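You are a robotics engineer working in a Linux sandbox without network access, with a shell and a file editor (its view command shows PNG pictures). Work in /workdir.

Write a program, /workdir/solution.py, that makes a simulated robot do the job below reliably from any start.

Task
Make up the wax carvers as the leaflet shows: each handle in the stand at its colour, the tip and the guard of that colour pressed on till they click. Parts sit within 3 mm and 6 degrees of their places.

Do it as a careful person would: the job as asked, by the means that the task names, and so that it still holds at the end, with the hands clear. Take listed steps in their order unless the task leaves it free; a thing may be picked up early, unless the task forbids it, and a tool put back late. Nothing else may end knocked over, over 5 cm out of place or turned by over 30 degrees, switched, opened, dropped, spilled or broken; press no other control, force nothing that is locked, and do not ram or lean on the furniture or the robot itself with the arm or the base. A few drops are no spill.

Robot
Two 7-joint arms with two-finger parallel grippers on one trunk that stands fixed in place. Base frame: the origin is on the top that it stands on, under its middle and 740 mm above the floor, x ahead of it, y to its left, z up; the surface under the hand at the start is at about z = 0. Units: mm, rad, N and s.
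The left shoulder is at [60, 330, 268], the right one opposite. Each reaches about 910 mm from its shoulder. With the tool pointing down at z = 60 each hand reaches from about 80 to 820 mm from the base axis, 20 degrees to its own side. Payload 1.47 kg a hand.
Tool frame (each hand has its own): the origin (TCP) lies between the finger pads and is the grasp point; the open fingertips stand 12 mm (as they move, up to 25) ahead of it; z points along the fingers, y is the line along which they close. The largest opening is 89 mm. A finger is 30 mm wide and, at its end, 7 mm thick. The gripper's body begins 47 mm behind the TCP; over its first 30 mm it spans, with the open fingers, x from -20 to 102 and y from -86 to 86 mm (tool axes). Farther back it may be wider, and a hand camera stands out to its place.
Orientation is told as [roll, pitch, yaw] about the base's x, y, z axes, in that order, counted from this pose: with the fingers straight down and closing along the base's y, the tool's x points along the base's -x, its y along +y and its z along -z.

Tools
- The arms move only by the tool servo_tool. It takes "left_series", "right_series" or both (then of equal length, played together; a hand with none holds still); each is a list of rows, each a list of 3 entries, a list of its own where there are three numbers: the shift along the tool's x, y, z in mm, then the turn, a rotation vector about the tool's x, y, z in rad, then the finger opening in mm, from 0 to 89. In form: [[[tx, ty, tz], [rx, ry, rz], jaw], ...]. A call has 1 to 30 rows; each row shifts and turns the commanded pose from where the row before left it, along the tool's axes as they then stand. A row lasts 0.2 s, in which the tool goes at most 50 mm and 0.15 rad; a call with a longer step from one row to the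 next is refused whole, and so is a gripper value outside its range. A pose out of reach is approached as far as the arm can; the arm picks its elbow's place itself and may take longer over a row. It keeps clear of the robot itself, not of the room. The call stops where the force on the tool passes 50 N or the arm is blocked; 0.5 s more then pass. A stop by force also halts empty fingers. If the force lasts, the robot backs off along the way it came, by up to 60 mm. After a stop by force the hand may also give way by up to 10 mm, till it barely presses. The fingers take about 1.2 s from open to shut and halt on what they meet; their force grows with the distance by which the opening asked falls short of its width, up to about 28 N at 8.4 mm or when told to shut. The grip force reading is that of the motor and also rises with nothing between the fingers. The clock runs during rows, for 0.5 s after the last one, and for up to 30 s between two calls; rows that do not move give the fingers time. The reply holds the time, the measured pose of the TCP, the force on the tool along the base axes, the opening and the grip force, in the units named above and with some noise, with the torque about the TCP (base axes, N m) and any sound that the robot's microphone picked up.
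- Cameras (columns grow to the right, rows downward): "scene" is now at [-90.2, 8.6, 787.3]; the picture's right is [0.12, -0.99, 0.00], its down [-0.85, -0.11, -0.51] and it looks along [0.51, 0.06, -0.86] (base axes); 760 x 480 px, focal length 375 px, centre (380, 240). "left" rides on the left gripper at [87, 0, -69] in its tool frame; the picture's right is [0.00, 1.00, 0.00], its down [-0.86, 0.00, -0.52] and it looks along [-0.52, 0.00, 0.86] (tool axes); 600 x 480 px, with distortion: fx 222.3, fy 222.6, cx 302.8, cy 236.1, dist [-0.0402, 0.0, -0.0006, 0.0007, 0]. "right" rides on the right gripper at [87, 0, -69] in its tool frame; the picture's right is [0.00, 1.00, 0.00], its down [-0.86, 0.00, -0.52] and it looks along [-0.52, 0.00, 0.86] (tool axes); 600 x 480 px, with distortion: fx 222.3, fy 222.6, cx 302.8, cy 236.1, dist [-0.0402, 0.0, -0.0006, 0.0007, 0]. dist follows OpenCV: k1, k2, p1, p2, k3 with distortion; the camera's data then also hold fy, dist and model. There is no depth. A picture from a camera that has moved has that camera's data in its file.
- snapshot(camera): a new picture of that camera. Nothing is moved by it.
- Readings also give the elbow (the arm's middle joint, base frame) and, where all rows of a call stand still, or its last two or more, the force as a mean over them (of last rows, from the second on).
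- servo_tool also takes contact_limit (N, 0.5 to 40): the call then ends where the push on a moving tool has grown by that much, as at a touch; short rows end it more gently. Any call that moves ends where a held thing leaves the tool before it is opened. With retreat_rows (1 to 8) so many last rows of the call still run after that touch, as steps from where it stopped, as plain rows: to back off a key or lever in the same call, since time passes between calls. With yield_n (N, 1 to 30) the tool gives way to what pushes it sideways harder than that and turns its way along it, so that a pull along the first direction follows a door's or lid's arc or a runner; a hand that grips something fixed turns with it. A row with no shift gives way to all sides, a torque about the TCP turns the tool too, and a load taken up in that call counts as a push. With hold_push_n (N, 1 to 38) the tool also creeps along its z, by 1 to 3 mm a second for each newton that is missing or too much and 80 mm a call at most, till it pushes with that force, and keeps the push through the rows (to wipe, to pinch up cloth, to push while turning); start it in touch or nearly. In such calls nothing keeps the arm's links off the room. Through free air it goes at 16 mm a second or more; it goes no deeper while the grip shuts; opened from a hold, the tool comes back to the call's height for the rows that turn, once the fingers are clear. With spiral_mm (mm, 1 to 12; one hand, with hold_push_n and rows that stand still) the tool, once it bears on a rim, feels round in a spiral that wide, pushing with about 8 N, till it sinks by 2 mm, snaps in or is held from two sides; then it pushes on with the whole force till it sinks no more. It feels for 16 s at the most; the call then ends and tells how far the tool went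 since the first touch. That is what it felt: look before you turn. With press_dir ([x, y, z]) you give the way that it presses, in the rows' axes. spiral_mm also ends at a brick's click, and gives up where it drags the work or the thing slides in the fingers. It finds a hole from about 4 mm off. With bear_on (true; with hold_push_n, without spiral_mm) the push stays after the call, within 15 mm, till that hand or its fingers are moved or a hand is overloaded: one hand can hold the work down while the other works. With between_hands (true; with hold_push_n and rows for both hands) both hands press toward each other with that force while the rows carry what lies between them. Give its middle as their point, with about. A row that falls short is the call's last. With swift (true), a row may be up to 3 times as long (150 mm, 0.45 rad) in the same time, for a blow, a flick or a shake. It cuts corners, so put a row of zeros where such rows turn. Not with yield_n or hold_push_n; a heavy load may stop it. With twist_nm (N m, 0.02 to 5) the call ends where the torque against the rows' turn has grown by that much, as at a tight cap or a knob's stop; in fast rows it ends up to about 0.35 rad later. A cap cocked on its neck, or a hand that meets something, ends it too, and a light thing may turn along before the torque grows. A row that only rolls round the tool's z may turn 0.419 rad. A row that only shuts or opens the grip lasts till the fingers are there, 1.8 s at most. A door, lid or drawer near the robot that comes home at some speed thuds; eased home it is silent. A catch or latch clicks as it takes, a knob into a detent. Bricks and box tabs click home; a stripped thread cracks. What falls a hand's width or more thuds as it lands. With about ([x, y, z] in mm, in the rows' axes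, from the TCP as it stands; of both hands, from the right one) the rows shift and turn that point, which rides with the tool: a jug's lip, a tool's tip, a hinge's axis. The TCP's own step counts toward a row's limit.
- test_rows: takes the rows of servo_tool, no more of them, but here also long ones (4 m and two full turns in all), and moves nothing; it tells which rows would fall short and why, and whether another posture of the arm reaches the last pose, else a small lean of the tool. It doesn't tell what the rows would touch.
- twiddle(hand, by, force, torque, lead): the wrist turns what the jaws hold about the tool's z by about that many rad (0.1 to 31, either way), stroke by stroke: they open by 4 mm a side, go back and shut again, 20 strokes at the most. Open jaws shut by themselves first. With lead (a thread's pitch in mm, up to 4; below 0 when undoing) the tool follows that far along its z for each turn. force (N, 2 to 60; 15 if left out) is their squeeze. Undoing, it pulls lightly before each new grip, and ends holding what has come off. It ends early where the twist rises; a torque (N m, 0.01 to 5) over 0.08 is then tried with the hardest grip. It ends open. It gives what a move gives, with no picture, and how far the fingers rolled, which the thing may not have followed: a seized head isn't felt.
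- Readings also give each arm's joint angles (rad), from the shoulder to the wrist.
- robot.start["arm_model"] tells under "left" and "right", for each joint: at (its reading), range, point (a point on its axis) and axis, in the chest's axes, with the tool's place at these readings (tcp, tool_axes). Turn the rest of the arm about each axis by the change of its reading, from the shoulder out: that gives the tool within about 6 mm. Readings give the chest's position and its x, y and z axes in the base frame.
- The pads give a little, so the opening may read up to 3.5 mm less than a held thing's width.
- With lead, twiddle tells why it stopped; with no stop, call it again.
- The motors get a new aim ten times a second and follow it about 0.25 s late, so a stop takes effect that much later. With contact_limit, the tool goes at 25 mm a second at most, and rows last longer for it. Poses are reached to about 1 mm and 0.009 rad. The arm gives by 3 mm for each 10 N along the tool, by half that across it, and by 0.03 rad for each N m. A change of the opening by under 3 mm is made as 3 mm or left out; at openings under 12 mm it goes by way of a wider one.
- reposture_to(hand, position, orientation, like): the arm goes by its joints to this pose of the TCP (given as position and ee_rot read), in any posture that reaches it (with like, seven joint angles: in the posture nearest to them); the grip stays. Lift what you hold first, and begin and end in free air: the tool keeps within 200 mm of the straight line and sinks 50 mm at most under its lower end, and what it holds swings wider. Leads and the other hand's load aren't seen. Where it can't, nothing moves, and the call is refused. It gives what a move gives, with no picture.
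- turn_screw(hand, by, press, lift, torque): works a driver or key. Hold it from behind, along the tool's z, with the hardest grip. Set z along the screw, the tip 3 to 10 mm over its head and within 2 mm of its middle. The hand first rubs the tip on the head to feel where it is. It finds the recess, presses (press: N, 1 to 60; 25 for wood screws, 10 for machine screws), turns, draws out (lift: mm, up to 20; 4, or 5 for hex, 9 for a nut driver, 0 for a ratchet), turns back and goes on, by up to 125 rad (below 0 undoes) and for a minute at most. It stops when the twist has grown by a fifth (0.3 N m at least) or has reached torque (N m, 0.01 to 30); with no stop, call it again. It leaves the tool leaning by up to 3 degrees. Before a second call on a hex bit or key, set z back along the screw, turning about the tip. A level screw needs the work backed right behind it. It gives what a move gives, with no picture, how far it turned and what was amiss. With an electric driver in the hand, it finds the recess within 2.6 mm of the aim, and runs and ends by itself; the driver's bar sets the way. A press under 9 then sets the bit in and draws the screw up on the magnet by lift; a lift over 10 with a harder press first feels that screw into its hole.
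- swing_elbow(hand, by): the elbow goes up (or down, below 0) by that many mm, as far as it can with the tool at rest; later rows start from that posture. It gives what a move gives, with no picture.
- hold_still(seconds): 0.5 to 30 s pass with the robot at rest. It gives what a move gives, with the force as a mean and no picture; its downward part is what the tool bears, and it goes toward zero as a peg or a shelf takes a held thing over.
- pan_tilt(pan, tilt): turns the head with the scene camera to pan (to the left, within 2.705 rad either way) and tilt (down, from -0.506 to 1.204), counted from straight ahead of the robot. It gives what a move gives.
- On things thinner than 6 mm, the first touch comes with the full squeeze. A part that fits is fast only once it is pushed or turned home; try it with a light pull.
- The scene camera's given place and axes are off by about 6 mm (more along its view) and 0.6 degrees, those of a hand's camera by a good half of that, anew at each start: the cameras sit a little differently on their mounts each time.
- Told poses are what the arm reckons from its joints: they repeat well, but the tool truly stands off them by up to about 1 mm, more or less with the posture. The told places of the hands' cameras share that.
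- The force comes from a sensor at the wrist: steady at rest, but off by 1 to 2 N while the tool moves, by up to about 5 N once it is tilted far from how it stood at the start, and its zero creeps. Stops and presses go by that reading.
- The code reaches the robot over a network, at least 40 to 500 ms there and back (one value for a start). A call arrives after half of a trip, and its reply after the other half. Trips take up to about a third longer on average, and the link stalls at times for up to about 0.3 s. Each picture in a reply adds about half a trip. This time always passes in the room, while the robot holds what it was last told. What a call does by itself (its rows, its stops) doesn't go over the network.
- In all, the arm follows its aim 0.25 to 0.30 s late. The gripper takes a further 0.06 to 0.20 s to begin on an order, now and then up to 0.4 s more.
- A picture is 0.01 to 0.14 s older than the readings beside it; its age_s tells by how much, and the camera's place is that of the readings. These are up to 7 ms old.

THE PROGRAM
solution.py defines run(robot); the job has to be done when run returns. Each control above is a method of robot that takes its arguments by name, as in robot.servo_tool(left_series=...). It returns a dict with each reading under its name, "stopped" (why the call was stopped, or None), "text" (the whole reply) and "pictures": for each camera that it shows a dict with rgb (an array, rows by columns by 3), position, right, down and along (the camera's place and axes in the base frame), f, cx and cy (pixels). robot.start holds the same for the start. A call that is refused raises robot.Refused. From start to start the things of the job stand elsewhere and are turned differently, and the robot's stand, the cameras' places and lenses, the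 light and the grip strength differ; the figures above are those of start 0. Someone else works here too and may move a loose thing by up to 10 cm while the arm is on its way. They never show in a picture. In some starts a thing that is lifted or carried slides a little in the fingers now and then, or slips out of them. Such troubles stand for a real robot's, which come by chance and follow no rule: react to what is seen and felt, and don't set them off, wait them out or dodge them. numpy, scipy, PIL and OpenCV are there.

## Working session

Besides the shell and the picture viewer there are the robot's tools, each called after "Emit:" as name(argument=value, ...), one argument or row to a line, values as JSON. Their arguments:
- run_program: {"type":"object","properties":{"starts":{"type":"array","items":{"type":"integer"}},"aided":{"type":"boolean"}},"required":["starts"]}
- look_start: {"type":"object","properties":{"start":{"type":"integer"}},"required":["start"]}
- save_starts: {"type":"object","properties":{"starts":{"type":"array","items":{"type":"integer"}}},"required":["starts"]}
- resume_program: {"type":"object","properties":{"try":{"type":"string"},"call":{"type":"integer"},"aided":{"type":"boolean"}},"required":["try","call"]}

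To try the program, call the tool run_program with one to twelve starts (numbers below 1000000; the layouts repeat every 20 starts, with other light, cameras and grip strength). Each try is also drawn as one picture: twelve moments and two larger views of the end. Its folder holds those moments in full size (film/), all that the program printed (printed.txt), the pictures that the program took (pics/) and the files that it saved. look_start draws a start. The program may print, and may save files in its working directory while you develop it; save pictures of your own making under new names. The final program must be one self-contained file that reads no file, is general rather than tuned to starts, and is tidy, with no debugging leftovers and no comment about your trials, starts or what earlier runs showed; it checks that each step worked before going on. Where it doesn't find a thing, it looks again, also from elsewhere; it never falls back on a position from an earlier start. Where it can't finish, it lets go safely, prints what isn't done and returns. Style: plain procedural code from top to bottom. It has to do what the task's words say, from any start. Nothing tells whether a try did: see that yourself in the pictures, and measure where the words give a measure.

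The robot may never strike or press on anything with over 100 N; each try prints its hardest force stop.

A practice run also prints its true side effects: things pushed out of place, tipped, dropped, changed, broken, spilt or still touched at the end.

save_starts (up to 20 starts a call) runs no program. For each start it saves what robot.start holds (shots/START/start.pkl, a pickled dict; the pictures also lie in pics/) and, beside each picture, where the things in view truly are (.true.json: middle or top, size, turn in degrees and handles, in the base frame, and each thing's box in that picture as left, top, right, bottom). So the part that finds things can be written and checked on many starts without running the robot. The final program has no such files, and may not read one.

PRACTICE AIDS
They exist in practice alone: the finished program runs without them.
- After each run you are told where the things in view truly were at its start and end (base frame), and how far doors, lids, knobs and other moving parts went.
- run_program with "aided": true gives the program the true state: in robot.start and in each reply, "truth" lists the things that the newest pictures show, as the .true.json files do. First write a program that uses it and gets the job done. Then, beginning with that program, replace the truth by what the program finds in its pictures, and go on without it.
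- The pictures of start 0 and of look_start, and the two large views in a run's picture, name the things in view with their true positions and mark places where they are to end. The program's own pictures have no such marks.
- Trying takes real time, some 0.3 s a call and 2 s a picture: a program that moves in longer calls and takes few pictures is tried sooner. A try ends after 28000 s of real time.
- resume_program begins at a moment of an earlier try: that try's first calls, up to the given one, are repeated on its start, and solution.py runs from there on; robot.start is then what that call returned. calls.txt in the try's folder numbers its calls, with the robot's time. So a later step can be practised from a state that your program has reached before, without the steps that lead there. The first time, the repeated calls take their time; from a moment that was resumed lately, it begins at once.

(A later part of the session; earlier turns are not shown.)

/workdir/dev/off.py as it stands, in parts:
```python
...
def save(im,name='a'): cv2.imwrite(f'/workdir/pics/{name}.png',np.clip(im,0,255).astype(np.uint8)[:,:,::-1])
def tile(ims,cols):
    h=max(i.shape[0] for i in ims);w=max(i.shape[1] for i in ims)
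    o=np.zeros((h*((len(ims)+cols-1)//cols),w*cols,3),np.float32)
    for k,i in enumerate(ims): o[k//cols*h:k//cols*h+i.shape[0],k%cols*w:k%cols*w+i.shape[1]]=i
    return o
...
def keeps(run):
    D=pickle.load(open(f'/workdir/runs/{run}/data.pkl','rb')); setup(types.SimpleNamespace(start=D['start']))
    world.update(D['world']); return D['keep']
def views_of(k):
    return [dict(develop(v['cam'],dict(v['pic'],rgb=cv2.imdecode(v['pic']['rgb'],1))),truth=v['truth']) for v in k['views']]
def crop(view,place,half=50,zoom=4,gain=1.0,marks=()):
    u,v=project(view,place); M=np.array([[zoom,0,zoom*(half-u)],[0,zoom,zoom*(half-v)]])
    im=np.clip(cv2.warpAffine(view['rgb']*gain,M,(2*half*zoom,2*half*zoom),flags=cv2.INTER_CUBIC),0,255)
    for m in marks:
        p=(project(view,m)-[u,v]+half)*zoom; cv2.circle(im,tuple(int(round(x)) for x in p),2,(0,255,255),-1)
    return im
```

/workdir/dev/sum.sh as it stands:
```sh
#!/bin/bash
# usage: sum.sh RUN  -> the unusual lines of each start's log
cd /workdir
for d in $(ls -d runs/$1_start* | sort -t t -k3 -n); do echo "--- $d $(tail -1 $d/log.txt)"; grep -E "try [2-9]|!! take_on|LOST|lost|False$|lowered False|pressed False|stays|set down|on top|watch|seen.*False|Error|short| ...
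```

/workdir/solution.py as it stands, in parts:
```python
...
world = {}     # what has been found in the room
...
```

```bash
cd /workdir && dev/sum.sh 030 190 22
```

```text
--- runs/030_start100 [1013] cpu 82.125704996
--- runs/030_start101 [958] cpu 87.041769134
[890]  set down [ 429.2 -302.4    8. ]
[890] == the yellow guard try 2 right
--- runs/030_start102 [982] cpu 103.718630465
[730]    DEVIATED right [0.3, 0.01, 0.0, 2.32, -0.0, 0.81, -0.82] -> [-0.02, 0.01, 0.33, 2.32, 0.0, 0.82, -0.82]
[835]  set down [ 499.4 -186.1    8.1]
[835] == the brown guard try 2 right
[867]     repos right {} [ 518.3 -275.4  173.8] F [ 0.1  0.  -0.6] w 0.0 heard: thud | stopped (right hand): the held thing left the tool
[867]   !! reposture the right arm was stopped (right hand): the held thing left the tool; the commanded pose is now the measured one
[867]   !! hand_over the right arm was stopped (right hand): the held thing left the tool; the commanded pose is now the measured one
[867]   !! take_on the right arm was stopped (right hand): the held thing left the tool; the commanded pose is now the measured one
[871]  LOST ['the brown guard']
[875] == the brown guard try 3 right
[892]   !! take_on the fingers didn't get hold of it
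[896] == the brown guard try 4 left
--- runs/030_start103 [980] cpu 91.232186692
[743]  set down [ 429.2 -385.6    8.1]
[743] == the red guard try 2 right
[905]  set down [ 399.2 -412.     8.1]
[905] == the blue guard try 2 right
[911]    DEVIATED right [-0.17, 0.0, 0.0, 2.45, -0.21, 0.89, -0.58] -> [-0.58, 0.0, 0.41, 2.44, -0.22, 0.9, -0.57]
[913]    DEVIATED right [-0.31, 0.0, -0.0, 2.45, 0.21, 0.89, 0.58] -> [-0.61, -0.0, 0.31, 2.45, 0.21, 0.89, 0.58]
--- runs/030_start104 [865] cpu 87.245207556
[726]   !! take_on the fingers didn't get hold of it
[797] == the brown guard try 2 right
--- runs/030_start105 [1225] cpu 94.858498216
[659]    DEVIATED left [0.9, -0.03, 0.33, 2.42, -0.22, 0.47, -0.05] -> [1.25, -0.03, -0.01, 2.43, -0.25, 0.46, -0.03]
[733]    REFUSED reposture_to left [1.34, -0.32, -0.06, 2.33, 0.29, 0.9, 0.2] from [1.72, 0.27, -0.28, 2.22, 0.48, 0.26, -0.55] it found no way there; nothing moved
[860]     repos right {} [340.5 -36.2 139.6] F [-1.2  0.3  0.4] w 0.0 stopped (right hand): the held thing left the tool
[860]   !! reposture the right arm was stopped (right hand): the held thing left the tool; the commanded pose is now the measured one
[860]   !! hand_over the right arm was stopped (right hand): the held thing left the tool; the commanded pose is now the measured one
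[860]   !! take_on the right arm was stopped (right hand): the held thing left the tool; the commanded pose is now the measured one
[864]  LOST ['the brown guard']
[1013]   !! take_on the fingers didn't get hold of it
[1018] == the purple guard try 2 left
[1105] == the brown guard try 2 right
[1143]  set down [ 369.9 -247.6    8.1]
[1143] == the brown guard try 3 right
--- runs/030_start107 [836] cpu 79.518501407
--- runs/030_start108 [949] cpu 84.019769563
[479]     servo left {} [ 101.2 -149.7  102.2] F [ 0.6  0.3 -0.1] w 9.9 left hand out of reach, approached as far as the arm can: row 2 (row 2: the arm would meet the other arm; short by 18.
```

View /workdir/runs/030_start105/film.png

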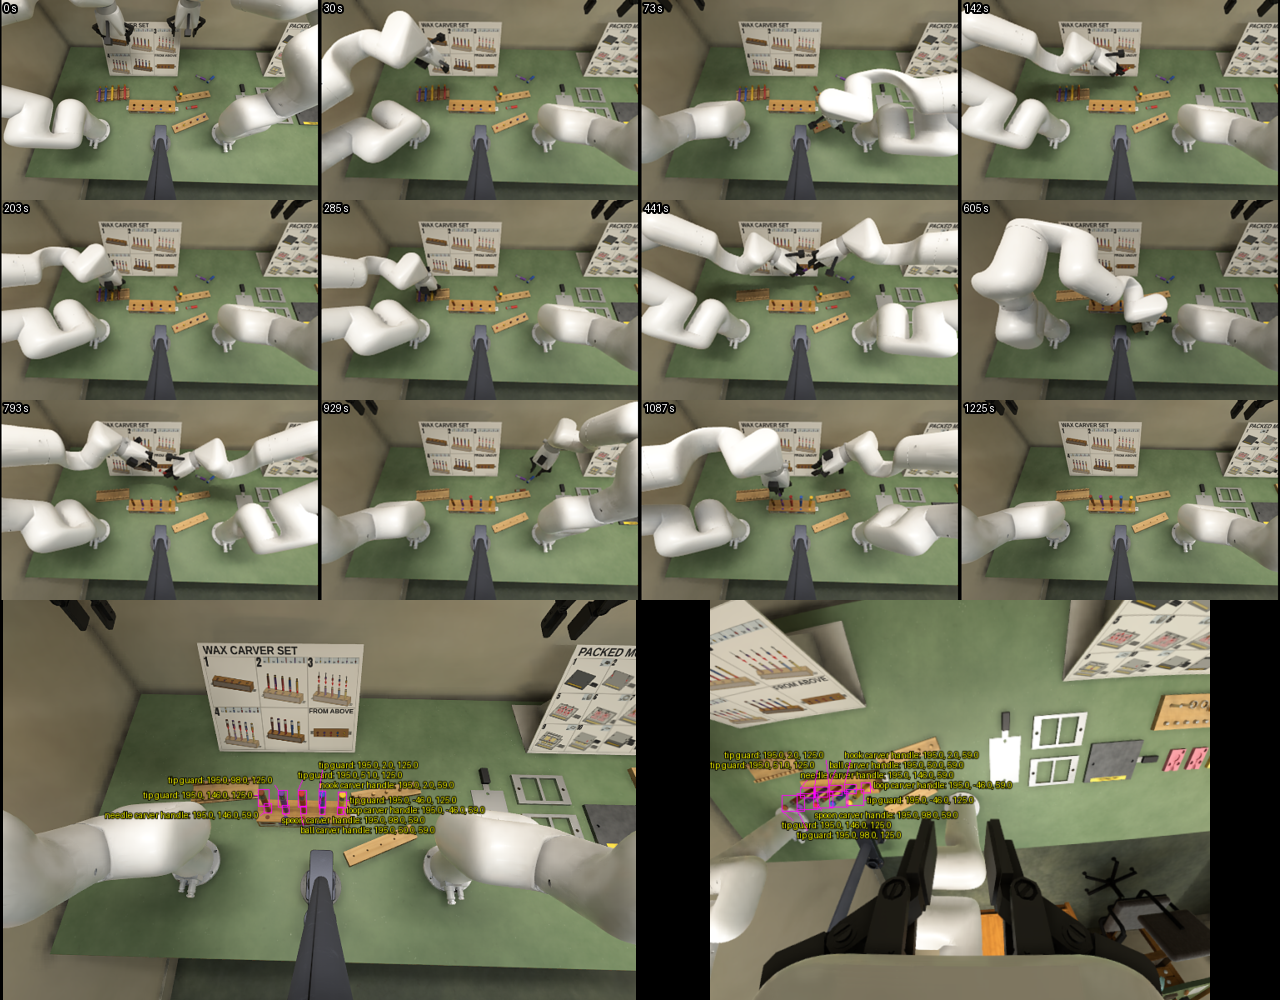

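```bash
cd /workdir && grep -n -B6 -A8 "didn't get hold" runs/030_start102/log.txt | cut -c1-210 | sed -n 1,22p; echo; grep -n -B5 -A3 "pick_up the fingers didn't" runs/030_start104/log.txt | cut -c1-210; grep -A4 "brown guard try 2" runs/030_start104/log.txt | cut -c1-200; echo; grep -n -B5 -A6 "pick_up the fingers didn't" runs/030_start105/log.txt | cut -c1-210; echo; grep -B4 -A8 "would meet" runs/030_start108/log.txt | cut -c1-260; ls runs/030_start105/pics | tail -6; cat dev/off.py
```

```text
140-[867]   !! reposture the right arm was stopped (right hand): the held thing left the tool; the commanded pose is now the measured one
141-[867]   !! hand_over the right arm was stopped (right hand): the held thing left the tool; the commanded pose is now the measured one
142-[867]   !! take_on the right arm was stopped (right hand): the held thing left the tool; the commanded pose is now the measured one
143-[871]  LOST ['the brown guard']
144-[875] == the brown guard try 3 right
145-[881]  refresh [ 494.4 -295.3    8. ] [-1.0, 0.06, 0.0] 0.6 
146:[892]   !! pick_up the fingers didn't get hold of it
147:[892]   !! take_on the fingers didn't get hold of it
148-[896] == the brown guard try 4 left
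149-[913]  refresh [ 541.1 -258.2    8. ] [-0.9, 0.44, 0.0] 0.65 
150-[931]  picked right pass foot [12.   0.  18.5] pitch -90.0 w 14.7
151-[941]  held right foot [12.   0.  18.5] pitch -90.0 -> foot [11.1 -0.1 16.3] pitch -92.9 0.47 
152-[949]  handed True [399.7   8.5 157.2]
153-[955]  slide left True foot [-0.1  0.  57.7] pitch -0.0 
154-[963]  lowered True foot [-0.2  0.1 96.9] click False
155-[967]  pressed True [(152.4, 0), (151.3, 4), (150.9, 7), (150.1, 10), (150.1, 0)]

116-[695]  lowered True foot [-0.4 -0.6 96.3] click False
117-[700]  pressed True [(151.9, 2), (151.7, 8), (151.5, 11), (150.5, 16), (150.6, 0)]
118-[702]  set in True
119-[702] == the brown guard try 1 right
120-[713]  refresh [ 473.4 -222.2    8. ] [0.71, -0.7, 0.0] 0.51 
121:[726]   !! pick_up the fingers didn't get hold of it
122-[726]   !! take_on the fingers didn't get hold of it
123-[730] == the yellow guard try 1 right
124-[742]  refresh [ 501.4 -212.7    8. ] [-0.91, 0.42, 0.0] 0.41 
[797] == the brown guard try 2 right
[806]  refresh [ 487.8 -308.5    8. ] [0.57, -0.82, 0.0] 0.57 
[818]  picked right pass foot [-12.    0.   18.6] pitch 90.0 w 15.2
[827]  held right foot [-12.    0.   18.6] pitch 90.0 -> foot [-12.1   0.2  17.6] pitch 89.9 0.56 
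[835]  handed True [400.4   6.7 208.1]

126-[980]  lowered True foot [-0.1 -0.5 95.8] click False
127-[984]  pressed True [(150.6, 2), (149.3, 7), (149.4, 1)]
128-[988]  set in True
129-[988] == the purple guard try 1 right
130-[997]  refresh [ 386.3 -267.1    8. ] [0.48, 0.88, 0.0] 0.55 
131:[1013]   !! pick_up the fingers didn't get hold of it
132-[1013]   !! take_on the fingers didn't get hold of it
133-[1018] == the purple guard try 2 left
134-[1032]  refresh [ 393.5 -182.5    8. ] [0.43, 0.9, 0.0] 0.49 
135-[1059]  picked right pass foot [12.   0.  18.9] pitch -90.0 w 14.8
136-[1069]  held right foot [12.   0.  18.9] pitch -90.0 -> foot [12.1  0.  18.3] pitch -90.6 0.51 
137-[1080]  handed True [340.4   7.9 157.6]

[450]  pressed True [(137.9, 3), (137.6, 8), (134.7, 7), (133.2, 10), (133.2, 0)]
[452]  set in True
[452] == the brown tip try 1 left
[460]  refresh [  98.7 -149.8    9. ] [0.0, 0.0, 1.0] 0.55 
[479]     servo left {} [ 101.2 -149.7  102.2] F [ 0.6  0.3 -0.1] w 9.9 left hand out of reach, approached as far as the arm can: row 2 (row 2: the arm would meet the other arm; short by 18.0 mm and 0.0 rad)
[479]  picked left set foot [-17.2   0.   38. ] pitch 25.0 w 9.9
[487]  slide left True foot [-17.2   0.   38. ] pitch 25.0 
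[489]  socket [-0.2  0.2  0. ]
[496]     servo left {'contact_limit': 7} [195.2 244.9 137.6] F [ 0.4  0.2 -0.2] w 9.9 heard: snap | stopped in row 20 (left hand): contact
[496]  lowered True foot [ 0.2 -0.8 95.9] click True
[496]  pressed True []
[499]  set in True
[499] == the yellow tip try 1 left
669_left.json
669_left.png
683_left.json
683_left.png
685_left.json
685_left.png
import sys,pickle,types,time,glob
for f in sorted(glob.glob('/workdir/src/*.py')): exec(compile(open(f).read(),f,'exec'))
exec(open('/workdir/dev/aid.py').read())
np.set_printoptions(precision=2,suppress=True,linewidth=200)
def load(run):
    D=pickle.load(open(f'/workdir/runs/{run}/data.pkl','rb')); setup(types.SimpleNamespace(start=D['start'])); return D
def save(im,name='a'): cv2.imwrite(f'/workdir/pics/{name}.png',np.clip(im,0,255).astype(np.uint8)[:,:,::-1])
def tile(ims,cols):
    h=max(i.shape[0] for i in ims);w=max(i.shape[1] for i in ims)
    o=np.zeros((h*((len(ims)+cols-1)//cols),w*cols,3),np.float32)
    for k,i in enumerate(ims): o[k//cols*h:k//cols*h+i.shape[0],k%cols*w:k%cols*w+i.shape[1]]=i
    return o
def shot(s):
    S=pickle.load(open(f'/workdir/shots/{s}/start.pkl','rb')); setup(types.SimpleNamespace(start=S)); return S
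RUNS=sorted(p.split('/')[-1] for p in glob.glob('/workdir/runs/01[45]_start*'))
RUNS=sorted(RUNS,key=lambda r:int(r.split('start')[1]))
def scene(run,tags=('parked','stand','survey')):
    D=load(run); world['mounts']=D['mounts']
    v=develop('scene',D['data'][0]['pic']); find_room(v); world['stand']=D['stand']
    f=fit_mount([v],True)
    if f is not None: world['mounts']['scene']=f[3:]; find_room(remounted(v,f[3:]))
    else: print('no scene fit')
    world['stand']=D['stand']; world['solids']['stand']=block(D['stand']['middle'],D['stand']['angle'],254,64,STAND_TOP)
    V=[dict(develop(d['cam'],d['pic']),tag=d['tag']) for d in D['data'] if d['tag'] in tags]
    T={}
    for d in D['data']:
        for t in d['truth']: T[(t['name'],tuple(t['centre']))]=t
    world['parts']={(k,c):dict(kind=k,colour=c) for k in SHAPES for c in COLOURS}
    return D,V,list(T.values())
LEN=dict(handle=97,tip=54,guard=63)
def error(p,T):
    c=p['foot']+p['axis']*(LEN[p['kind']]-4*(p['kind']=='tip' and p['colour']=='red'))/2
    key={'handle':'carver handle','tip':' tip','guard':'tip guard'}[p['kind']]
    cand=[t for t in T if t['name'].endswith(key) and (p['kind']=='guard' or NAMES[t['name'].split()[0]]==p['colour'])]
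    t=min(cand,key=lambda t:np.linalg.norm(c-t['centre']))
    return c-t['centre'],t
def keeps(run):
    D=pickle.load(open(f'/workdir/runs/{run}/data.pkl','rb')); setup(types.SimpleNamespace(start=D['start']))
    world.update(D['world']); return D['keep']
def views_of(k):
    return [dict(develop(v['cam'],dict(v['pic'],rgb=cv2.imdecode(v['pic']['rgb'],1))),truth=v['truth']) for v in k['views']]
def crop(view,place,half=50,zoom=4,gain=1.0,marks=()):
    u,v=project(view,place); M=np.array([[zoom,0,zoom*(half-u)],[0,zoom,zoom*(half-v)]])
    im=np.clip(cv2.warpAffine(view['rgb']*gain,M,(2*half*zoom,2*half*zoom),flags=cv2.INTER_CUBIC),0,255)
    for m in marks:
        p=(project(view,m)-[u,v]+half)*zoom; cv2.circle(im,tuple(int(round(x)) for x in p),2,(0,255,255),-1)
    return im
```

```bash
cd /workdir && cat runs/030_start105/pics/685_left.json | head -c 600; echo; cat > dev/ends.py <<'EOF'
# tiles the last close picture of the stand of each start of a run -> pics/a.png
import sys,glob,json,cv2,numpy as np
ims=[]
for d in sorted(sum([glob.glob(f'/workdir/runs/{r}_start*') for r in sys.argv[1:]],[]),key=lambda d:int(d.split('start')[1])):
    fs=sorted(glob.glob(d+'/pics/*.png'),key=lambda f:int(f.split('/')[-1].split('_')[0]))[-2:]
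    for f in fs:
        im=cv2.imread(f); c=(303+0*222,int(236+222*-0.17)); 
        im=cv2.resize(im[c[1]-90:c[1]+90,c[0]-120:c[0]+120],None,fx=1.6,fy=1.6,interpolation=cv2.INTER_CUBIC)
        im=np.clip(im*(125/im.mean()),0,255).astype(np.uint8)
        cv2.putText(im,d.split('start')[1],(4,18),0,0.6,(255,255,255),2); ims.append(im)
ims+=[ims[0]*0]*(-len(ims)%4)
cv2.imwrite('/workdir/pics/a.png',np.vstack([np.hstack(ims[i:i+4]) for i in range(0,len(ims),4)]))
EOF
python3 dev/ends.py 030
```

```text
{"position": [146.9, -83.3, 300.0], "right": [-0.9404, 0.3401, -0.0019], "down": [0.2379, 0.6617, 0.7111], "along": [0.243, 0.6682, -0.7031], "f": 222.3, "cx": 302.8, "cy": 236.1, "fy": 222.6, "dist": [-0.0402, 0.0, -0.0006, 0.0007, 0], "model": "radial", "age_s": 0.041}
```

View /workdir/pics/a.png

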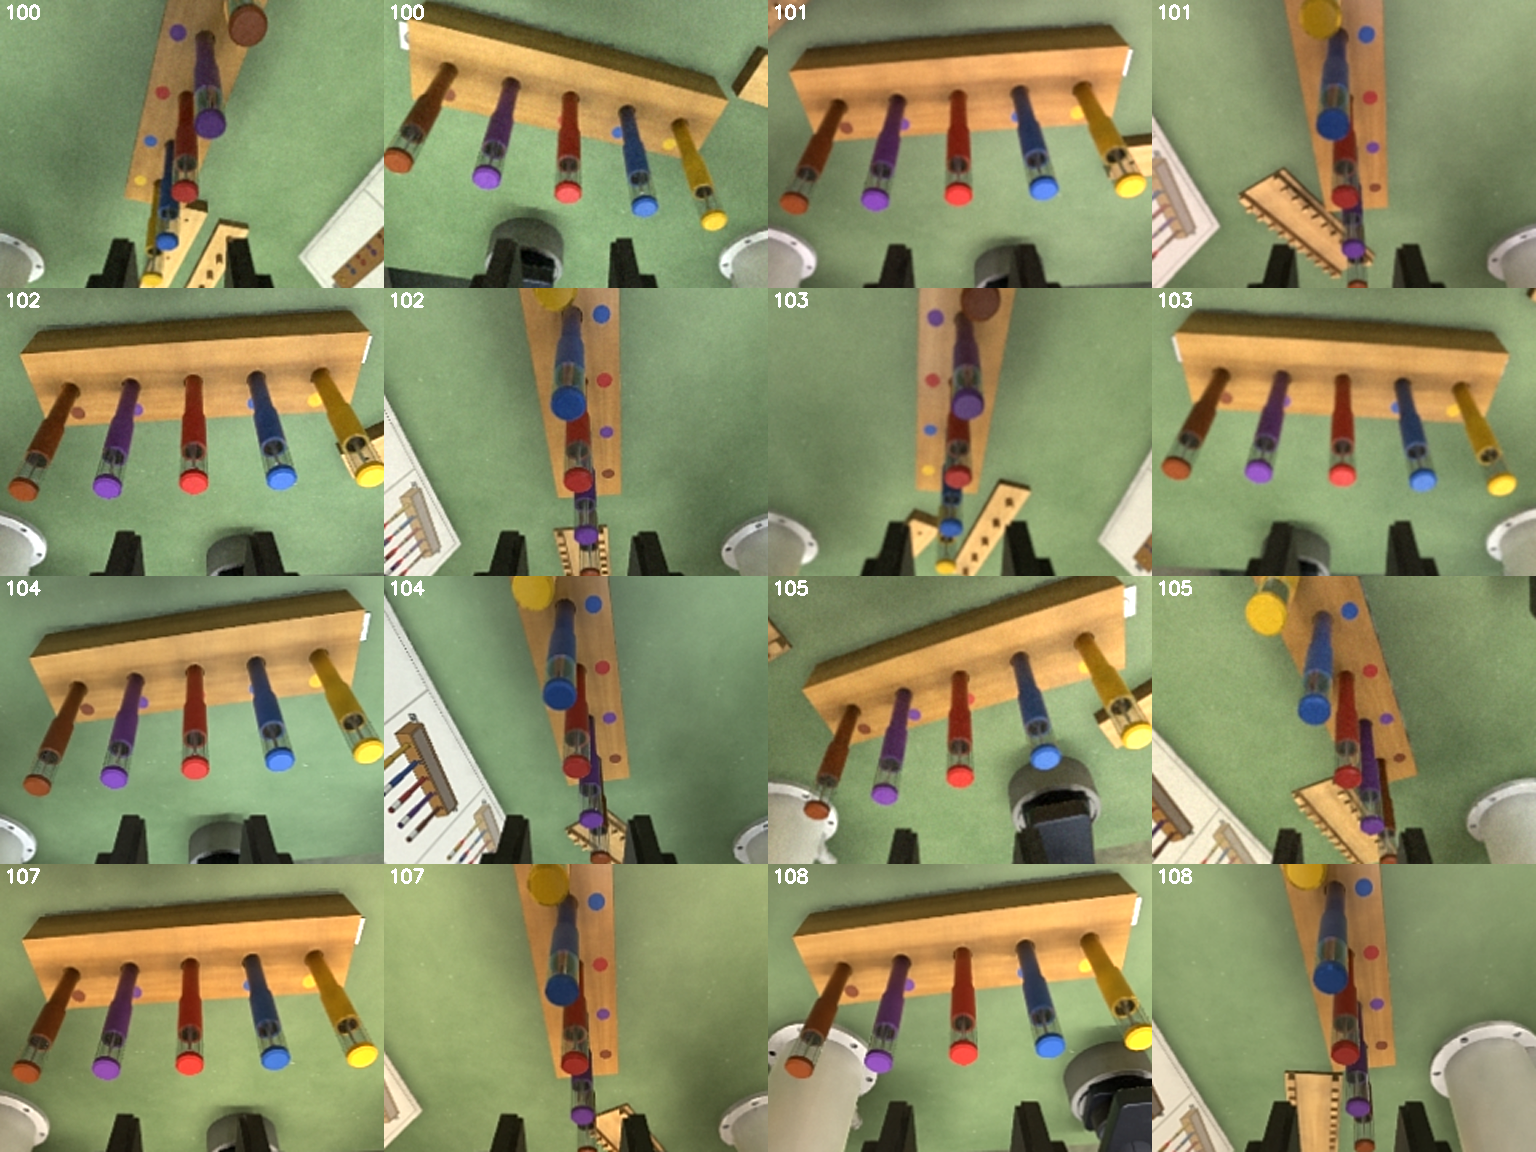

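Emit:
run_program(
  starts=[106,109,110,111,112,113,114,115,116,117,118,119],
)

```text
start 106: the simulator could not run this start; take another

start 109: the simulator could not run this start; take another

start 110: the simulator could not run this start; take another

start 111: the program ran to its end; ended at 1315 s after 618 calls; force stops 0; side effects: none; picture: runs/031_start111/film.png
truly, at the start (base frame, mm): needle carver handle middle [374.0, 262.0, 23.0], turned -95.0 degrees; spoon carver handle middle [384.0, 369.0, 23.0], turned -95.0 degrees; ball carver handle middle [370.0, 226.0, 23.0], turned -95.0 degrees; hook carver handle middle [380.0, 334.0, 23.0], turned -95.0 degrees; loop carver handle middle [377.0, 298.0, 23.0], turned -95.0 degrees; needle tip middle [200.0, -263.0, 36.0], turned -72.0 degrees; tip guard middle [452.0, -156.0, 8.0], turned -69.0 degrees; spoon tip middle [224.0, -340.0, 36.0], turned -72.0 degrees; tip guard middle [402.0, -265.0, 8.0], turned 66.0 degrees; ball tip middle [175.0, -187.0, 34.0], turned -72.0 degrees; tip guard middle [463.0, -210.0, 8.0], turned 28.0 degrees; hook tip middle [212.0, -301.0, 36.0], turned -72.0 degrees; tip guard middle [463.0, -350.0, 8.0], turned 133.0 degrees; loop tip middle [188.0, -225.0, 36.0], turned -72.0 degrees; tip guard middle [427.0, -89.0, 8.0], turned 0.0 degrees; carver set leaflet middle [582.0, 161.0, 133.0], turned -99.0 degrees
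truly, at the end (base frame, mm): needle carver handle middle [295.0, 146.0, 59.0], turned 4.0 degrees; spoon carver handle middle [295.0, 98.0, 59.0], turned -8.0 degrees; ball carver handle middle [295.0, 50.0, 59.0], turned 11.0 degrees; hook carver handle middle [295.0, 3.0, 59.0], turned 11.0 degrees; loop carver handle middle [295.0, -46.0, 59.0], turned 11.0 degrees; tip guard middle [295.0, 146.0, 125.0], turned 89.0 degrees; spoon tip middle [295.0, 98.0, 123.0], turned 0.0 degrees; tip guard middle [295.0, 98.0, 125.0], turned 159.0 degrees; ball tip middle [295.0, 50.0, 121.0], turned 3.0 degrees; tip guard middle [295.0, 50.0, 125.0], turned -90.0 degrees; hook tip middle [295.0, 3.0, 124.0], turned 2.0 degrees; tip guard middle [295.0, 2.0, 125.0], turned 89.0 degrees; loop tip middle [295.0, -46.0, 123.0], turned 17.0 degrees; tip guard middle [295.0, -46.0, 125.0], turned -90.0 degrees
all five carvers are made up

start 112: the simulator could not run this start; take another

start 113: the program ran to its end; ended at 1202 s after 604 calls; force stops 0; side effects: none; picture: runs/031_start113/film.png
truly, at the start (base frame, mm): needle carver handle middle [377.0, 248.0, 23.0], turned -119.0 degrees; spoon carver handle middle [429.0, 343.0, 23.0], turned -119.0 degrees; ball carver handle middle [360.0, 217.0, 23.0], turned -119.0 degrees; hook carver handle middle [412.0, 312.0, 23.0], turned -119.0 degrees; loop carver handle middle [394.0, 280.0, 23.0], turned -119.0 degrees; needle tip middle [257.0, -275.0, 36.0], turned -128.0 degrees; tip guard middle [392.0, -199.0, 20.0], turned 144.0 degrees; spoon tip middle [208.0, -338.0, 36.0], turned -128.0 degrees; tip guard middle [495.0, -222.0, 8.0], turned 54.0 degrees; ball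 tip middle [306.0, -211.0, 34.0], turned -128.0 degrees; tip guard middle [404.0, -289.0, 19.0], turned -96.0 degrees; hook tip middle [233.0, -306.0, 36.0], turned -128.0 degrees; tip guard middle [455.0, -303.0, 15.0], turned 74.0 degrees; loop tip middle [282.0, -243.0, 36.0], turned -128.0 degrees; tip guard middle [486.0, -36.0, 8.0], turned 25.0 degrees; carver set leaflet middle [613.0, 112.0, 133.0], turned -89.0 degrees
truly, at the end (base frame, mm): needle carver handle middle [295.0, 146.0, 59.0], turned 14.0 degrees; spoon carver handle middle [295.0, 98.0, 59.0], turned 11.0 degrees; ball carver handle middle [295.0, 51.0, 59.0], turned 7.0 degrees; hook carver handle middle [295.0, 2.0, 59.0], turned -12.0 degrees; loop carver handle middle [295.0, -46.0, 59.0], turned -2.0 degrees; tip guard middle [295.0, 146.0, 125.0], turned 112.0 degrees; spoon tip middle [295.0, 99.0, 123.0], turned -49.0 degrees; tip guard middle [295.0, 98.0, 125.0], turned -90.0 degrees; ball tip middle [295.0, 51.0, 121.0], turned -171.0 degrees; tip guard middle [295.0, 51.0, 125.0], turned -111.0 degrees; hook tip middle [295.0, 2.0, 123.0], turned -8.0 degrees; tip guard middle [295.0, 2.0, 125.0], turned -113.0 degrees; loop tip middle [295.0, -46.0, 123.0], turned -162.0 degrees; tip guard middle [295.0, -46.0, 125.0], turned 90.0 degrees
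all five carvers are made up

start 114: the program ran to its end; ended at 1174 s after 573 calls; force stops 0; side effects: none; picture: runs/031_start114/film.png
truly, at the start (base frame, mm): needle carver handle middle [277.0, 305.0, 23.0], turned -98.0 degrees; spoon carver handle middle [293.0, 412.0, 23.0], turned -98.0 degrees; ball carver handle middle [272.0, 269.0, 23.0], turned -98.0 degrees; hook carver handle middle [288.0, 377.0, 23.0], turned -98.0 degrees; loop carver handle middle [283.0, 340.0, 23.0], turned -98.0 degrees; needle tip middle [244.0, -186.0, 36.0], turned -75.0 degrees; tip guard middle [431.0, -166.0, 8.0], turned 163.0 degrees; spoon tip middle [265.0, -263.0, 36.0], turned -75.0 degrees; tip guard middle [491.0, -213.0, 8.0], turned -48.0 degrees; ball tip middle [223.0, -109.0, 34.0], turned -75.0 degrees; tip guard middle [378.0, -238.0, 20.0], turned -126.0 degrees; hook tip middle [254.0, -225.0, 36.0], turned -75.0 degrees; tip guard middle [467.0, -347.0, 8.0], turned 8.0 degrees; loop tip middle [234.0, -147.0, 36.0], turned -75.0 degrees; tip guard middle [466.0, -177.0, 8.0], turned -167.0 degrees; carver set leaflet middle [603.0, 50.0, 133.0], turned -91.0 degrees
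truly, at the end (base frame, mm): needle carver handle middle [295.0, 146.0, 59.0], turned 6.0 degrees; spoon carver handle middle [295.0, 98.0, 59.0], turned 11.0 degrees; ball carver handle middle [295.0, 50.0, 59.0], turned 10.0 degrees; hook carver handle middle [295.0, 2.0, 59.0], turned 11.0 degrees; loop carver handle middle [295.0, -46.0, 59.0], turned 11.0 degrees; tip guard middle [295.0, 146.0, 125.0], turned -161.0 degrees; tip guard middle [295.0, 98.0, 125.0], turned 157.0 degrees; ball tip middle [295.0, 50.0, 121.0], turned -164.0 degrees; tip guard middle [295.0, 50.0, 125.0], turned 68.0 degrees; hook tip middle [295.0, 2.0, 123.0], turned -166.0 degrees; tip guard middle [295.0, 2.0, 125.0], turned -90.0 degrees; loop tip middle [294.0, -46.0, 123.0], turned -105.0 degrees; tip guard middle [294.0, -46.0, 125.0], turned -112.0 degrees
all five carvers are made up

start 115: the program ran to its end; ended at 1119 s after 559 calls; force stops 0; side effects: none; picture: runs/031_start115/film.png
truly, at the start (base frame, mm): needle carver handle middle [343.0, 293.0, 23.0], turned -82.0 degrees; spoon carver handle middle [328.0, 400.0, 23.0], turned -82.0 degrees; ball carver handle middle [348.0, 257.0, 23.0], turned -82.0 degrees; hook carver handle middle [333.0, 365.0, 23.0], turned -82.0 degrees; loop carver handle middle [338.0, 328.0, 23.0], turned -82.0 degrees; needle tip middle [215.0, -264.0, 36.0], turned -86.0 degrees; tip guard middle [383.0, -134.0, 8.0], turned 64.0 degrees; spoon tip middle [221.0, -344.0, 36.0], turned -86.0 degrees; tip guard middle [470.0, -238.0, 8.0], turned -16.0 degrees; ball tip middle [210.0, -184.0, 34.0], turned -86.0 degrees; tip guard middle [311.0, -240.0, 8.0], turned 135.0 degrees; hook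 tip middle [218.0, -304.0, 36.0], turned -86.0 degrees; tip guard middle [492.0, -315.0, 8.0], turned 55.0 degrees; loop tip middle [213.0, -224.0, 36.0], turned -86.0 degrees; tip guard middle [428.0, -106.0, 8.0], turned -39.0 degrees; carver set leaflet middle [609.0, 107.0, 133.0], turned -88.0 degrees
truly, at the end (base frame, mm): needle carver handle middle [295.0, 146.0, 59.0], turned 11.0 degrees; spoon carver handle middle [295.0, 98.0, 59.0], turned 11.0 degrees; ball carver handle middle [295.0, 50.0, 59.0], turned 2.0 degrees; hook carver handle middle [295.0, 2.0, 59.0], turned -11.0 degrees; loop carver handle middle [295.0, -46.0, 59.0], turned -11.0 degrees; tip guard middle [295.0, 146.0, 125.0], turned -126.0 degrees; spoon tip middle [295.0, 98.0, 123.0], turned -11.0 degrees; tip guard middle [295.0, 98.0, 125.0], turned -89.0 degrees; ball tip middle [295.0, 50.0, 121.0], turned -162.0 degrees; tip guard middle [295.0, 50.0, 125.0], turned 108.0 degrees; hook tip middle [294.0, 2.0, 123.0], turned 3.0 degrees; tip guard middle [295.0, 2.0, 125.0], turned -90.0 degrees; loop tip middle [295.0, -46.0, 123.0], turned -27.0 degrees; tip guard middle [295.0, -46.0, 125.0], turned 71.0 degrees
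all five carvers are made up

start 116: the program ran to its end; ended at 1213 s after 647 calls; force stops 0; side effects: none; picture: runs/031_start116/film.png
truly, at the start (base frame, mm): needle carver handle middle [282.0, 191.0, 23.0], turned -57.0 degrees; spoon carver handle middle [223.0, 282.0, 23.0], turned -57.0 degrees; ball carver handle middle [302.0, 161.0, 23.0], turned -57.0 degrees; hook carver handle middle [243.0, 253.0, 23.0], turned -57.0 degrees; loop carver handle middle [263.0, 222.0, 23.0], turned -57.0 degrees; needle tip middle [194.0, -362.0, 36.0], turned -87.0 degrees; tip guard middle [266.0, -86.0, 8.0], turned 96.0 degrees; spoon tip middle [198.0, -442.0, 36.0], turned -87.0 degrees; tip guard middle [361.0, -383.0, 8.0], turned 84.0 degrees; ball tip middle [190.0, -282.0, 34.0], turned -87.0 degrees; tip guard middle [240.0, -172.0, 8.0], turned -168.0 degrees; hook tip middle [196.0, -402.0, 36.0], turned -87.0 degrees; tip guard middle [265.0, -279.0, 44.0], turned -103.0 degrees; loop tip middle [192.0, -322.0, 36.0], turned -87.0 degrees; tip guard middle [350.0, -141.0, 8.0], turned 8.0 degrees; carver set leaflet middle [493.0, -50.0, 133.0], turned -93.0 degrees
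truly, at the end (base frame, mm): needle carver handle middle [195.0, 46.0, 59.0], turned 11.0 degrees; spoon carver handle middle [195.0, -2.0, 59.0], turned 10.0 degrees; ball carver handle middle [195.0, -50.0, 59.0], turned 12.0 degrees; hook carver handle middle [195.0, -98.0, 59.0], turned 11.0 degrees; loop carver handle middle [195.0, -146.0, 59.0], turned 12.0 degrees; needle tip middle [195.0, 46.0, 123.0], turned -27.0 degrees; tip guard middle [195.0, 46.0, 125.0], turned 158.0 degrees; spoon tip middle [196.0, -2.0, 123.0], turned -43.0 degrees; tip guard middle [196.0, -2.0, 125.0], turned 91.0 degrees; ball tip middle [195.0, -50.0, 122.0], turned -80.0 degrees; tip guard middle [248.0, -142.0, 8.0], turned -167.0 degrees; hook tip middle [195.0, -97.0, 123.0], turned -12.0 degrees; tip guard middle [195.0, -98.0, 125.0], turned -118.0 degrees; loop tip middle [195.0, -146.0, 124.0], turned -55.0 degrees; tip guard middle [195.0, -146.0, 125.0], turned 19.0 degrees
setback with the red tip: the left hand was stopped in row 2 (left hand): the held thing left the tool; the commanded pose is now the measured one
setback with the red guard: there is no room to take it
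setback with the red guard: there is no room to take it
setback with the red guard: there is no room to take it
setback with the red guard: the fingers met something on the way to it
setback with the red guard: the fingers met something on the way to it
not done: the red guard

start 117: the program did not end by itself; ended at 75 s after 46 calls; force stops 0; side effects: none; picture: runs/031_start117/film.png
truly, at the start (base frame, mm): needle carver handle middle [305.0, 314.0, 23.0], turned -104.0 degrees; spoon carver handle middle [331.0, 418.0, 23.0], turned -104.0 degrees; ball carver handle middle [296.0, 279.0, 23.0], turned -104.0 degrees; hook carver handle middle [323.0, 384.0, 23.0], turned -104.0 degrees; loop carver handle middle [314.0, 349.0, 23.0], turned -104.0 degrees; needle tip middle [189.0, -195.0, 36.0], turned -58.0 degrees; tip guard middle [481.0, -191.0, 8.0], turned 145.0 degrees; spoon tip middle [231.0, -263.0, 36.0], turned -58.0 degrees; tip guard middle [468.0, -249.0, 8.0], turned 61.0 degrees; ball tip middle [147.0, -127.0, 34.0], turned -58.0 degrees; tip guard middle [444.0, -243.0, 8.0], turned -31.0 degrees; hook tip middle [210.0, -229.0, 36.0], turned -58.0 degrees; tip guard middle [432.0, -350.0, 8.0], turned -23.0 degrees; loop tip middle [168.0, -161.0, 36.0], turned -58.0 degrees; tip guard middle [463.0, -94.0, 8.0], turned 113.0 degrees; guard board middle [392.0, -237.0, 14.0], turned -84.0 degrees
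truly, at the end (base frame, mm): needle carver handle middle [305.0, 314.0, 23.0], turned -104.0 degrees; spoon carver handle middle [331.0, 418.0, 23.0], turned -104.0 degrees; ball carver handle middle [296.0, 279.0, 23.0], turned -104.0 degrees; hook carver handle middle [323.0, 384.0, 23.0], turned -104.0 degrees; loop carver handle middle [314.0, 349.0, 23.0], turned -104.0 degrees; needle tip middle [189.0, -195.0, 36.0], turned -58.0 degrees; tip guard middle [481.0, -191.0, 8.0], turned 145.0 degrees; spoon tip middle [231.0, -263.0, 36.0], turned -58.0 degrees; tip guard middle [468.0, -249.0, 8.0], turned 61.0 degrees; ball tip middle [147.0, -127.0, 34.0], turned -58.0 degrees; tip guard middle [444.0, -243.0, 8.0], turned -31.0 degrees; hook tip middle [210.0, -229.0, 36.0], turned -58.0 degrees; tip guard middle [432.0, -350.0, 8.0], turned -23.0 degrees; loop tip middle [168.0, -161.0, 36.0], turned -58.0 degrees; tip guard middle [463.0, -94.0, 8.0], turned 113.0 degrees; handle rest middle [308.0, 350.0, 11.0], turned -104.0 degrees

start 118: the program ran to its end; ended at 1110 s after 600 calls; force stops 0; side effects: none; picture: runs/031_start118/film.png
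truly, at the start (base frame, mm): needle carver handle middle [307.0, 325.0, 23.0], turned -87.0 degrees; spoon carver handle middle [302.0, 433.0, 23.0], turned -87.0 degrees; ball carver handle middle [309.0, 289.0, 23.0], turned -87.0 degrees; hook carver handle middle [304.0, 398.0, 23.0], turned -87.0 degrees; loop carver handle middle [306.0, 361.0, 23.0], turned -87.0 degrees; needle tip middle [131.0, -141.0, 36.0], turned -64.0 degrees; tip guard middle [349.0, -107.0, 8.0], turned -64.0 degrees; spoon tip middle [166.0, -213.0, 36.0], turned -64.0 degrees; tip guard middle [311.0, -327.0, 14.0], turned -34.0 degrees; ball tip middle [97.0, -69.0, 34.0], turned -64.0 degrees; tip guard middle [237.0, -237.0, 8.0], turned -171.0 degrees; hook tip middle [148.0, -177.0, 36.0], turned -64.0 degrees; tip guard middle [227.0, -362.0, 8.0], turned 177.0 degrees; loop tip middle [114.0, -105.0, 36.0], turned -64.0 degrees; tip guard middle [289.0, -92.0, 8.0], turned 150.0 degrees; carver set leaflet middle [501.0, 34.0, 133.0], turned -89.0 degrees
truly, at the end (base frame, mm): needle carver handle middle [195.0, 146.0, 59.0], turned -7.0 degrees; spoon carver handle middle [195.0, 98.0, 59.0], turned -11.0 degrees; ball carver handle middle [195.0, 50.0, 59.0], turned 8.0 degrees; hook carver handle middle [195.0, 2.0, 59.0], turned -6.0 degrees; loop carver handle middle [195.0, -46.0, 59.0], turned -7.0 degrees; tip guard middle [195.0, 146.0, 125.0], turned 76.0 degrees; spoon tip middle [195.0, 99.0, 123.0], turned 12.0 degrees; tip guard middle [195.0, 98.0, 125.0], turned -91.0 degrees; ball tip middle [195.0, 50.0, 121.0], turned -40.0 degrees; tip guard middle [195.0, 50.0, 125.0], turned 163.0 degrees; hook tip middle [195.0, 2.0, 123.0], turned 101.0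 degrees; tip guard middle [195.0, 2.0, 125.0], turned 49.0 degrees; loop tip middle [195.0, -46.0, 123.0], turned 55.0 degrees; tip guard middle [195.0, -46.0, 125.0], turned 91.0 degrees
all five carvers are made up

start 119: the program ran to its end; ended at 1046 s after 562 calls; force stops 0; side effects: none; picture: runs/031_start119/film.png
truly, at the start (base frame, mm): needle carver handle middle [378.0, 209.0, 23.0], turned -102.0 degrees; spoon carver handle middle [400.0, 314.0, 23.0], turned -102.0 degrees; ball carver handle middle [371.0, 173.0, 23.0], turned -102.0 degrees; hook carver handle middle [393.0, 280.0, 23.0], turned -102.0 degrees; loop carver handle middle [386.0, 244.0, 23.0], turned -102.0 degrees; needle tip middle [188.0, -353.0, 36.0], turned -102.0 degrees; tip guard middle [474.0, -226.0, 8.0], turned -101.0 degrees; tip guard middle [317.0, -382.0, 44.0], turned -70.0 degrees; ball tip middle [205.0, -275.0, 34.0], turned -102.0 degrees; tip guard middle [303.0, -345.0, 44.0], turned -70.0 degrees; tip guard middle [394.0, -438.0, 8.0], turned -158.0 degrees; loop tip middle [197.0, -314.0, 36.0], turned -102.0 degrees; tip guard middle [469.0, -271.0, 8.0], turned -145.0 degrees; guard board middle [303.0, -345.0, 14.0], turned -70.0 degrees; handle rest middle [380.0, 245.0, 11.0], turned -102.0 degrees; carver set leaflet middle [622.0, -50.0, 133.0], turned -90.0 degrees
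truly, at the end (base frame, mm): needle carver handle middle [295.0, 46.0, 59.0], turned 11.0 degrees; spoon carver handle middle [295.0, -2.0, 59.0], turned 12.0 degrees; ball carver handle middle [295.0, -50.0, 59.0], turned 11.0 degrees; hook carver handle middle [295.0, -98.0, 59.0], turned 12.0 degrees; loop carver handle middle [295.0, -146.0, 59.0], turned 12.0 degrees; needle tip middle [295.0, 46.0, 123.0], turned -57.0 degrees; tip guard middle [295.0, 46.0, 125.0], turned 91.0 degrees; spoon tip middle [296.0, -2.0, 123.0], turned -42.0 degrees; tip guard middle [295.0, -2.0, 125.0], turned -69.0 degrees; ball tip middle [295.0, -50.0, 121.0], turned -13.0 degrees; tip guard middle [295.0, -50.0, 125.0], turned -10.0 degrees; hook tip middle [295.0, -98.0, 123.0], turned -14.0 degrees; tip guard middle [295.0, -98.0, 125.0], turned 67.0 degrees; loop tip middle [295.0, -146.0, 123.0], turned -56.0 degrees; tip guard middle [295.0, -146.0, 125.0], turned -90.0 degrees
all five carvers are made up
```

```bash
cd /workdir; ls runs | grep 031; ls -la runs/031_start117 runs/031_start106 2>&1 | head -30; cat runs/031_start117/printed.txt | tail; cat runs/031_start117/log.txt | tail; tail -5 runs/031_start117/calls.txt | cut -c1-200; df -h /workdir /tmp; free -m; du -sh runs; dmesg 2>/dev/null | tail -5; ps aux --sort=-rss | head -5 | cut -c1-160
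```

```text
031_start106
031_start109
031_start110
031_start111
031_start112
031_start113
031_start114
031_start115
031_start116
031_start117
031_start118
031_start119
runs/031_start106:
total 124
drwxr-xr-x   4 agent agent   4096 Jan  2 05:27 .
drwxr-xr-x 101 agent agent   4096 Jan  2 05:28 ..
drwxr-xr-x   2 agent agent   4096 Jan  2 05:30 .link
-rw-r--r--   1 agent agent      0 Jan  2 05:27 log.txt
drwxr-xr-x   2 agent agent   4096 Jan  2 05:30 pics
-rw-r--r--   1 agent agent      0 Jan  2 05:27 printed.txt
-rw-r--r--   1 agent agent 108379 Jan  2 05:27 solution.py

runs/031_start117:
total 1544
drwxr-xr-x   4 agent agent    4096 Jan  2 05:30 .
drwxr-xr-x 101 agent agent    4096 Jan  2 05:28 ..
-rw-r--r--   1 agent agent     969 Jan  1  1970 calls.txt
drwxr-xr-x   2 agent agent    4096 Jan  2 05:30 film
-rw-r--r--   1 agent agent 1446314 Jan  1  1970 film.png
-rw-r--r--   1 agent agent       0 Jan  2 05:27 log.txt
drwxr-xr-x   2 agent agent    4096 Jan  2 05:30 pics
-rw-r--r--   1 agent agent       0 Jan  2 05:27 printed.txt
-rw-r--r--   1 agent agent  108379 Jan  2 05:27 solution.py
42 70.0 s reposture_to
43 72.2 s reposture_to
44 72.4 s snapshot
45 74.9 s reposture_to
46 75.2 s snapshot
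Filesystem      Size  Used Avail Use% Mounted on
/dev/vda        252G  7.9G   74G  10% /
/dev/vda        252G  7.9G   74G  10% /
               total        used        free      shared  buff/cache   available
Mem:            3984         374        3156          13         689        3610
Swap:              0           0           0
6.3G	runs
USER       PID %CPU %MEM    VSZ   RSS TTY      STAT START   TIME COMMAND
root         1  0.7  0.3  66512 14456 ?        S<Ll Jan01   4:33 /process_api --firecracker-init --addr 0.0.0.0:2024 --max-ws-buffer-size 32768 --block-local-co
agent     8601  0.0  0.1   7112  4228 ?        R    05:59   0:00 ps aux --sort=-rss
agent     8603  0.0  0.0   7696  3372 ?        S    05:59   0:00 cut -c1-160
```

```bash
cd /workdir && grep -n -A12 "== the red tip try 1" runs/031_start116/log.txt | cut -c1-220; echo ...; grep -E -A7 "== the red guard" runs/031_start116/log.txt | cut -c1-200 | head -70; tail -1 runs/031_start1*/log.txt | grep cpu
```

```text
49:[439] == the red tip try 1 left
50-[451]  refresh [ 190.2 -282.2    9. ] [0.0, 0.0, 1.0] 0.55 
51-[467]     servo left {} [ 190.1 -283.   116.7] F [ 0.   0.  -0.4] w 0.0 stopped in row 2 (left hand): the held thing left the tool
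52-[467]   !! pick_up the left hand was stopped in row 2 (left hand): the held thing left the tool; the commanded pose is now the measured one
53-[467]   !! take_on the left hand was stopped in row 2 (left hand): the held thing left the tool; the commanded pose is now the measured one
54-[471]  LOST ['the red tip']
55-[481] == the brown tip try 1 left
56-[496]  refresh [ 194.2 -362.1    9. ] [0.0, 0.0, 1.0] 0.57 
57-[516]  picked left set foot [ 0.   0.  38.3] pitch 0.0 w 10.1
58-[520]  slide left True foot [ 0.   0.  38.3] pitch 0.0 
59-[523]  socket [-0.7  0.4  0. ]
60-[530]     servo left {'contact_limit': 7} [195.6  45.7 134.3] F [0.  0.  1.1] w 10.1 heard: snap | stopped in row 19 (left hand): contact
61-[530]  lowered True foot [ 0.2 -0.2 96. ] click True
...
[1074] == the red guard try 1 right
[1082]  refresh [ 233.3 -141.9    8. ] [0.19, -0.98, 0.0] 0.54 
[1082]  nudging [ 233.3 -141.9    8. ] 23.30001438242953
[1101]     servo right {'contact_limit': 8} [ 245.3 -187.4   29.8] F [-0.9 -0.2  0.7] w 0.0 stopped in row 9 (right hand): contact
[1106]  nudged True [ 264.7 -114.1    8. ]
[1111]  refresh [ 241.1 -111.2    8. ] [0.2, -0.98, 0.0] 0.59 
[1111]  nudging [ 241.1 -111.2    8. ] inf
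[1111]  nudged False [ 241.1 -111.2    8. ]
--
[1116] == the red guard try 2 None
[1125]  refresh [ 239.7 -111.7    8. ] [0.22, -0.97, 0.0] 0.56 
[1125]  nudging [ 239.7 -111.7    8. ] inf
[1125]  nudged False [ 239.7 -111.7    8. ]
[1125]   !! pick_up there is no room to take it
[1125]   !! take_on there is no room to take it
[1130] == the red guard try 3 None
[1136]  refresh [ 240.3 -111.4    8. ] [0.22, -0.98, 0.0] 0.59 
[1136]  nudging [ 240.3 -111.4    8. ] inf
[1136]  nudged False [ 240.3 -111.4    8. ]
[1136]   !! pick_up there is no room to take it
[1136]   !! take_on there is no room to take it
[1140] == the red guard try 4 None
[1146]  refresh [ 239.4 -111.9    8. ] [0.22, -0.97, 0.0] 0.59 
[1146]  nudging [ 239.4 -111.9    8. ] 24.96709499601432
[1146]  nudged False [ 239.4 -111.9    8. ]
[1159]     servo right {'contact_limit': 6} [ 255.1 -175.2   40.8] F [-0.6  1.1  1.8] w 22.0 stopped in row 2 (right hand): contact
[1159]   !! pick_up the fingers met something on the way to it
[1159]   !! take_on the fingers met something on the way to it
[1165] == the red guard try 5 None
[1173]  refresh [ 240.2 -111.6    8. ] [0.22, -0.98, 0.0] 0.6 
[1173]  nudging [ 240.2 -111.6    8. ] inf
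[1173]  nudged False [ 240.2 -111.6    8. ]
[1186]     servo right {'contact_limit': 6} [ 255.7 -174.9   40.5] F [-0.6  0.6  0.2] w 22.0 stopped in row 3 (right hand): contact
[1186]   !! pick_up the fingers met something on the way to it
[1186]   !! take_on the fingers met something on the way to it
[1200]  seen the red tip Truetail: option used in invalid context -- 1
```

```bash
cd /workdir && cat > dev/v12.py <<'EOF'
exec(open('/workdir/dev/off.py').read())
K=[k for k in keeps('031_start116') if k['tag']=='refresh' and k['part']['kind']=='guard' and k['part']['colour']=='red']
ims=[]
for k in (K[0],K[1],K[-1]):
    for v in views_of(k): ims.append(crop(v,np.array([245,-150,8.]),80,3,1.2))
save(tile([ims[i] for i in (0,2,4,1,3,5)],3))
print(world['boards']['guard board'],world['stand'])
EOF
python3 dev/v12.py
```

```text
{'kind': 'guard board', 'foot': array([ 284.13, -201.26,    0.  ]), 'axis': array([0.24, 0.97, 0.  ]), 'match': np.float32(0.48282218)} {'middle': array([194.64, -50.23,  44.  ]), 'angle': np.float64(1.5703989869511708)}
```

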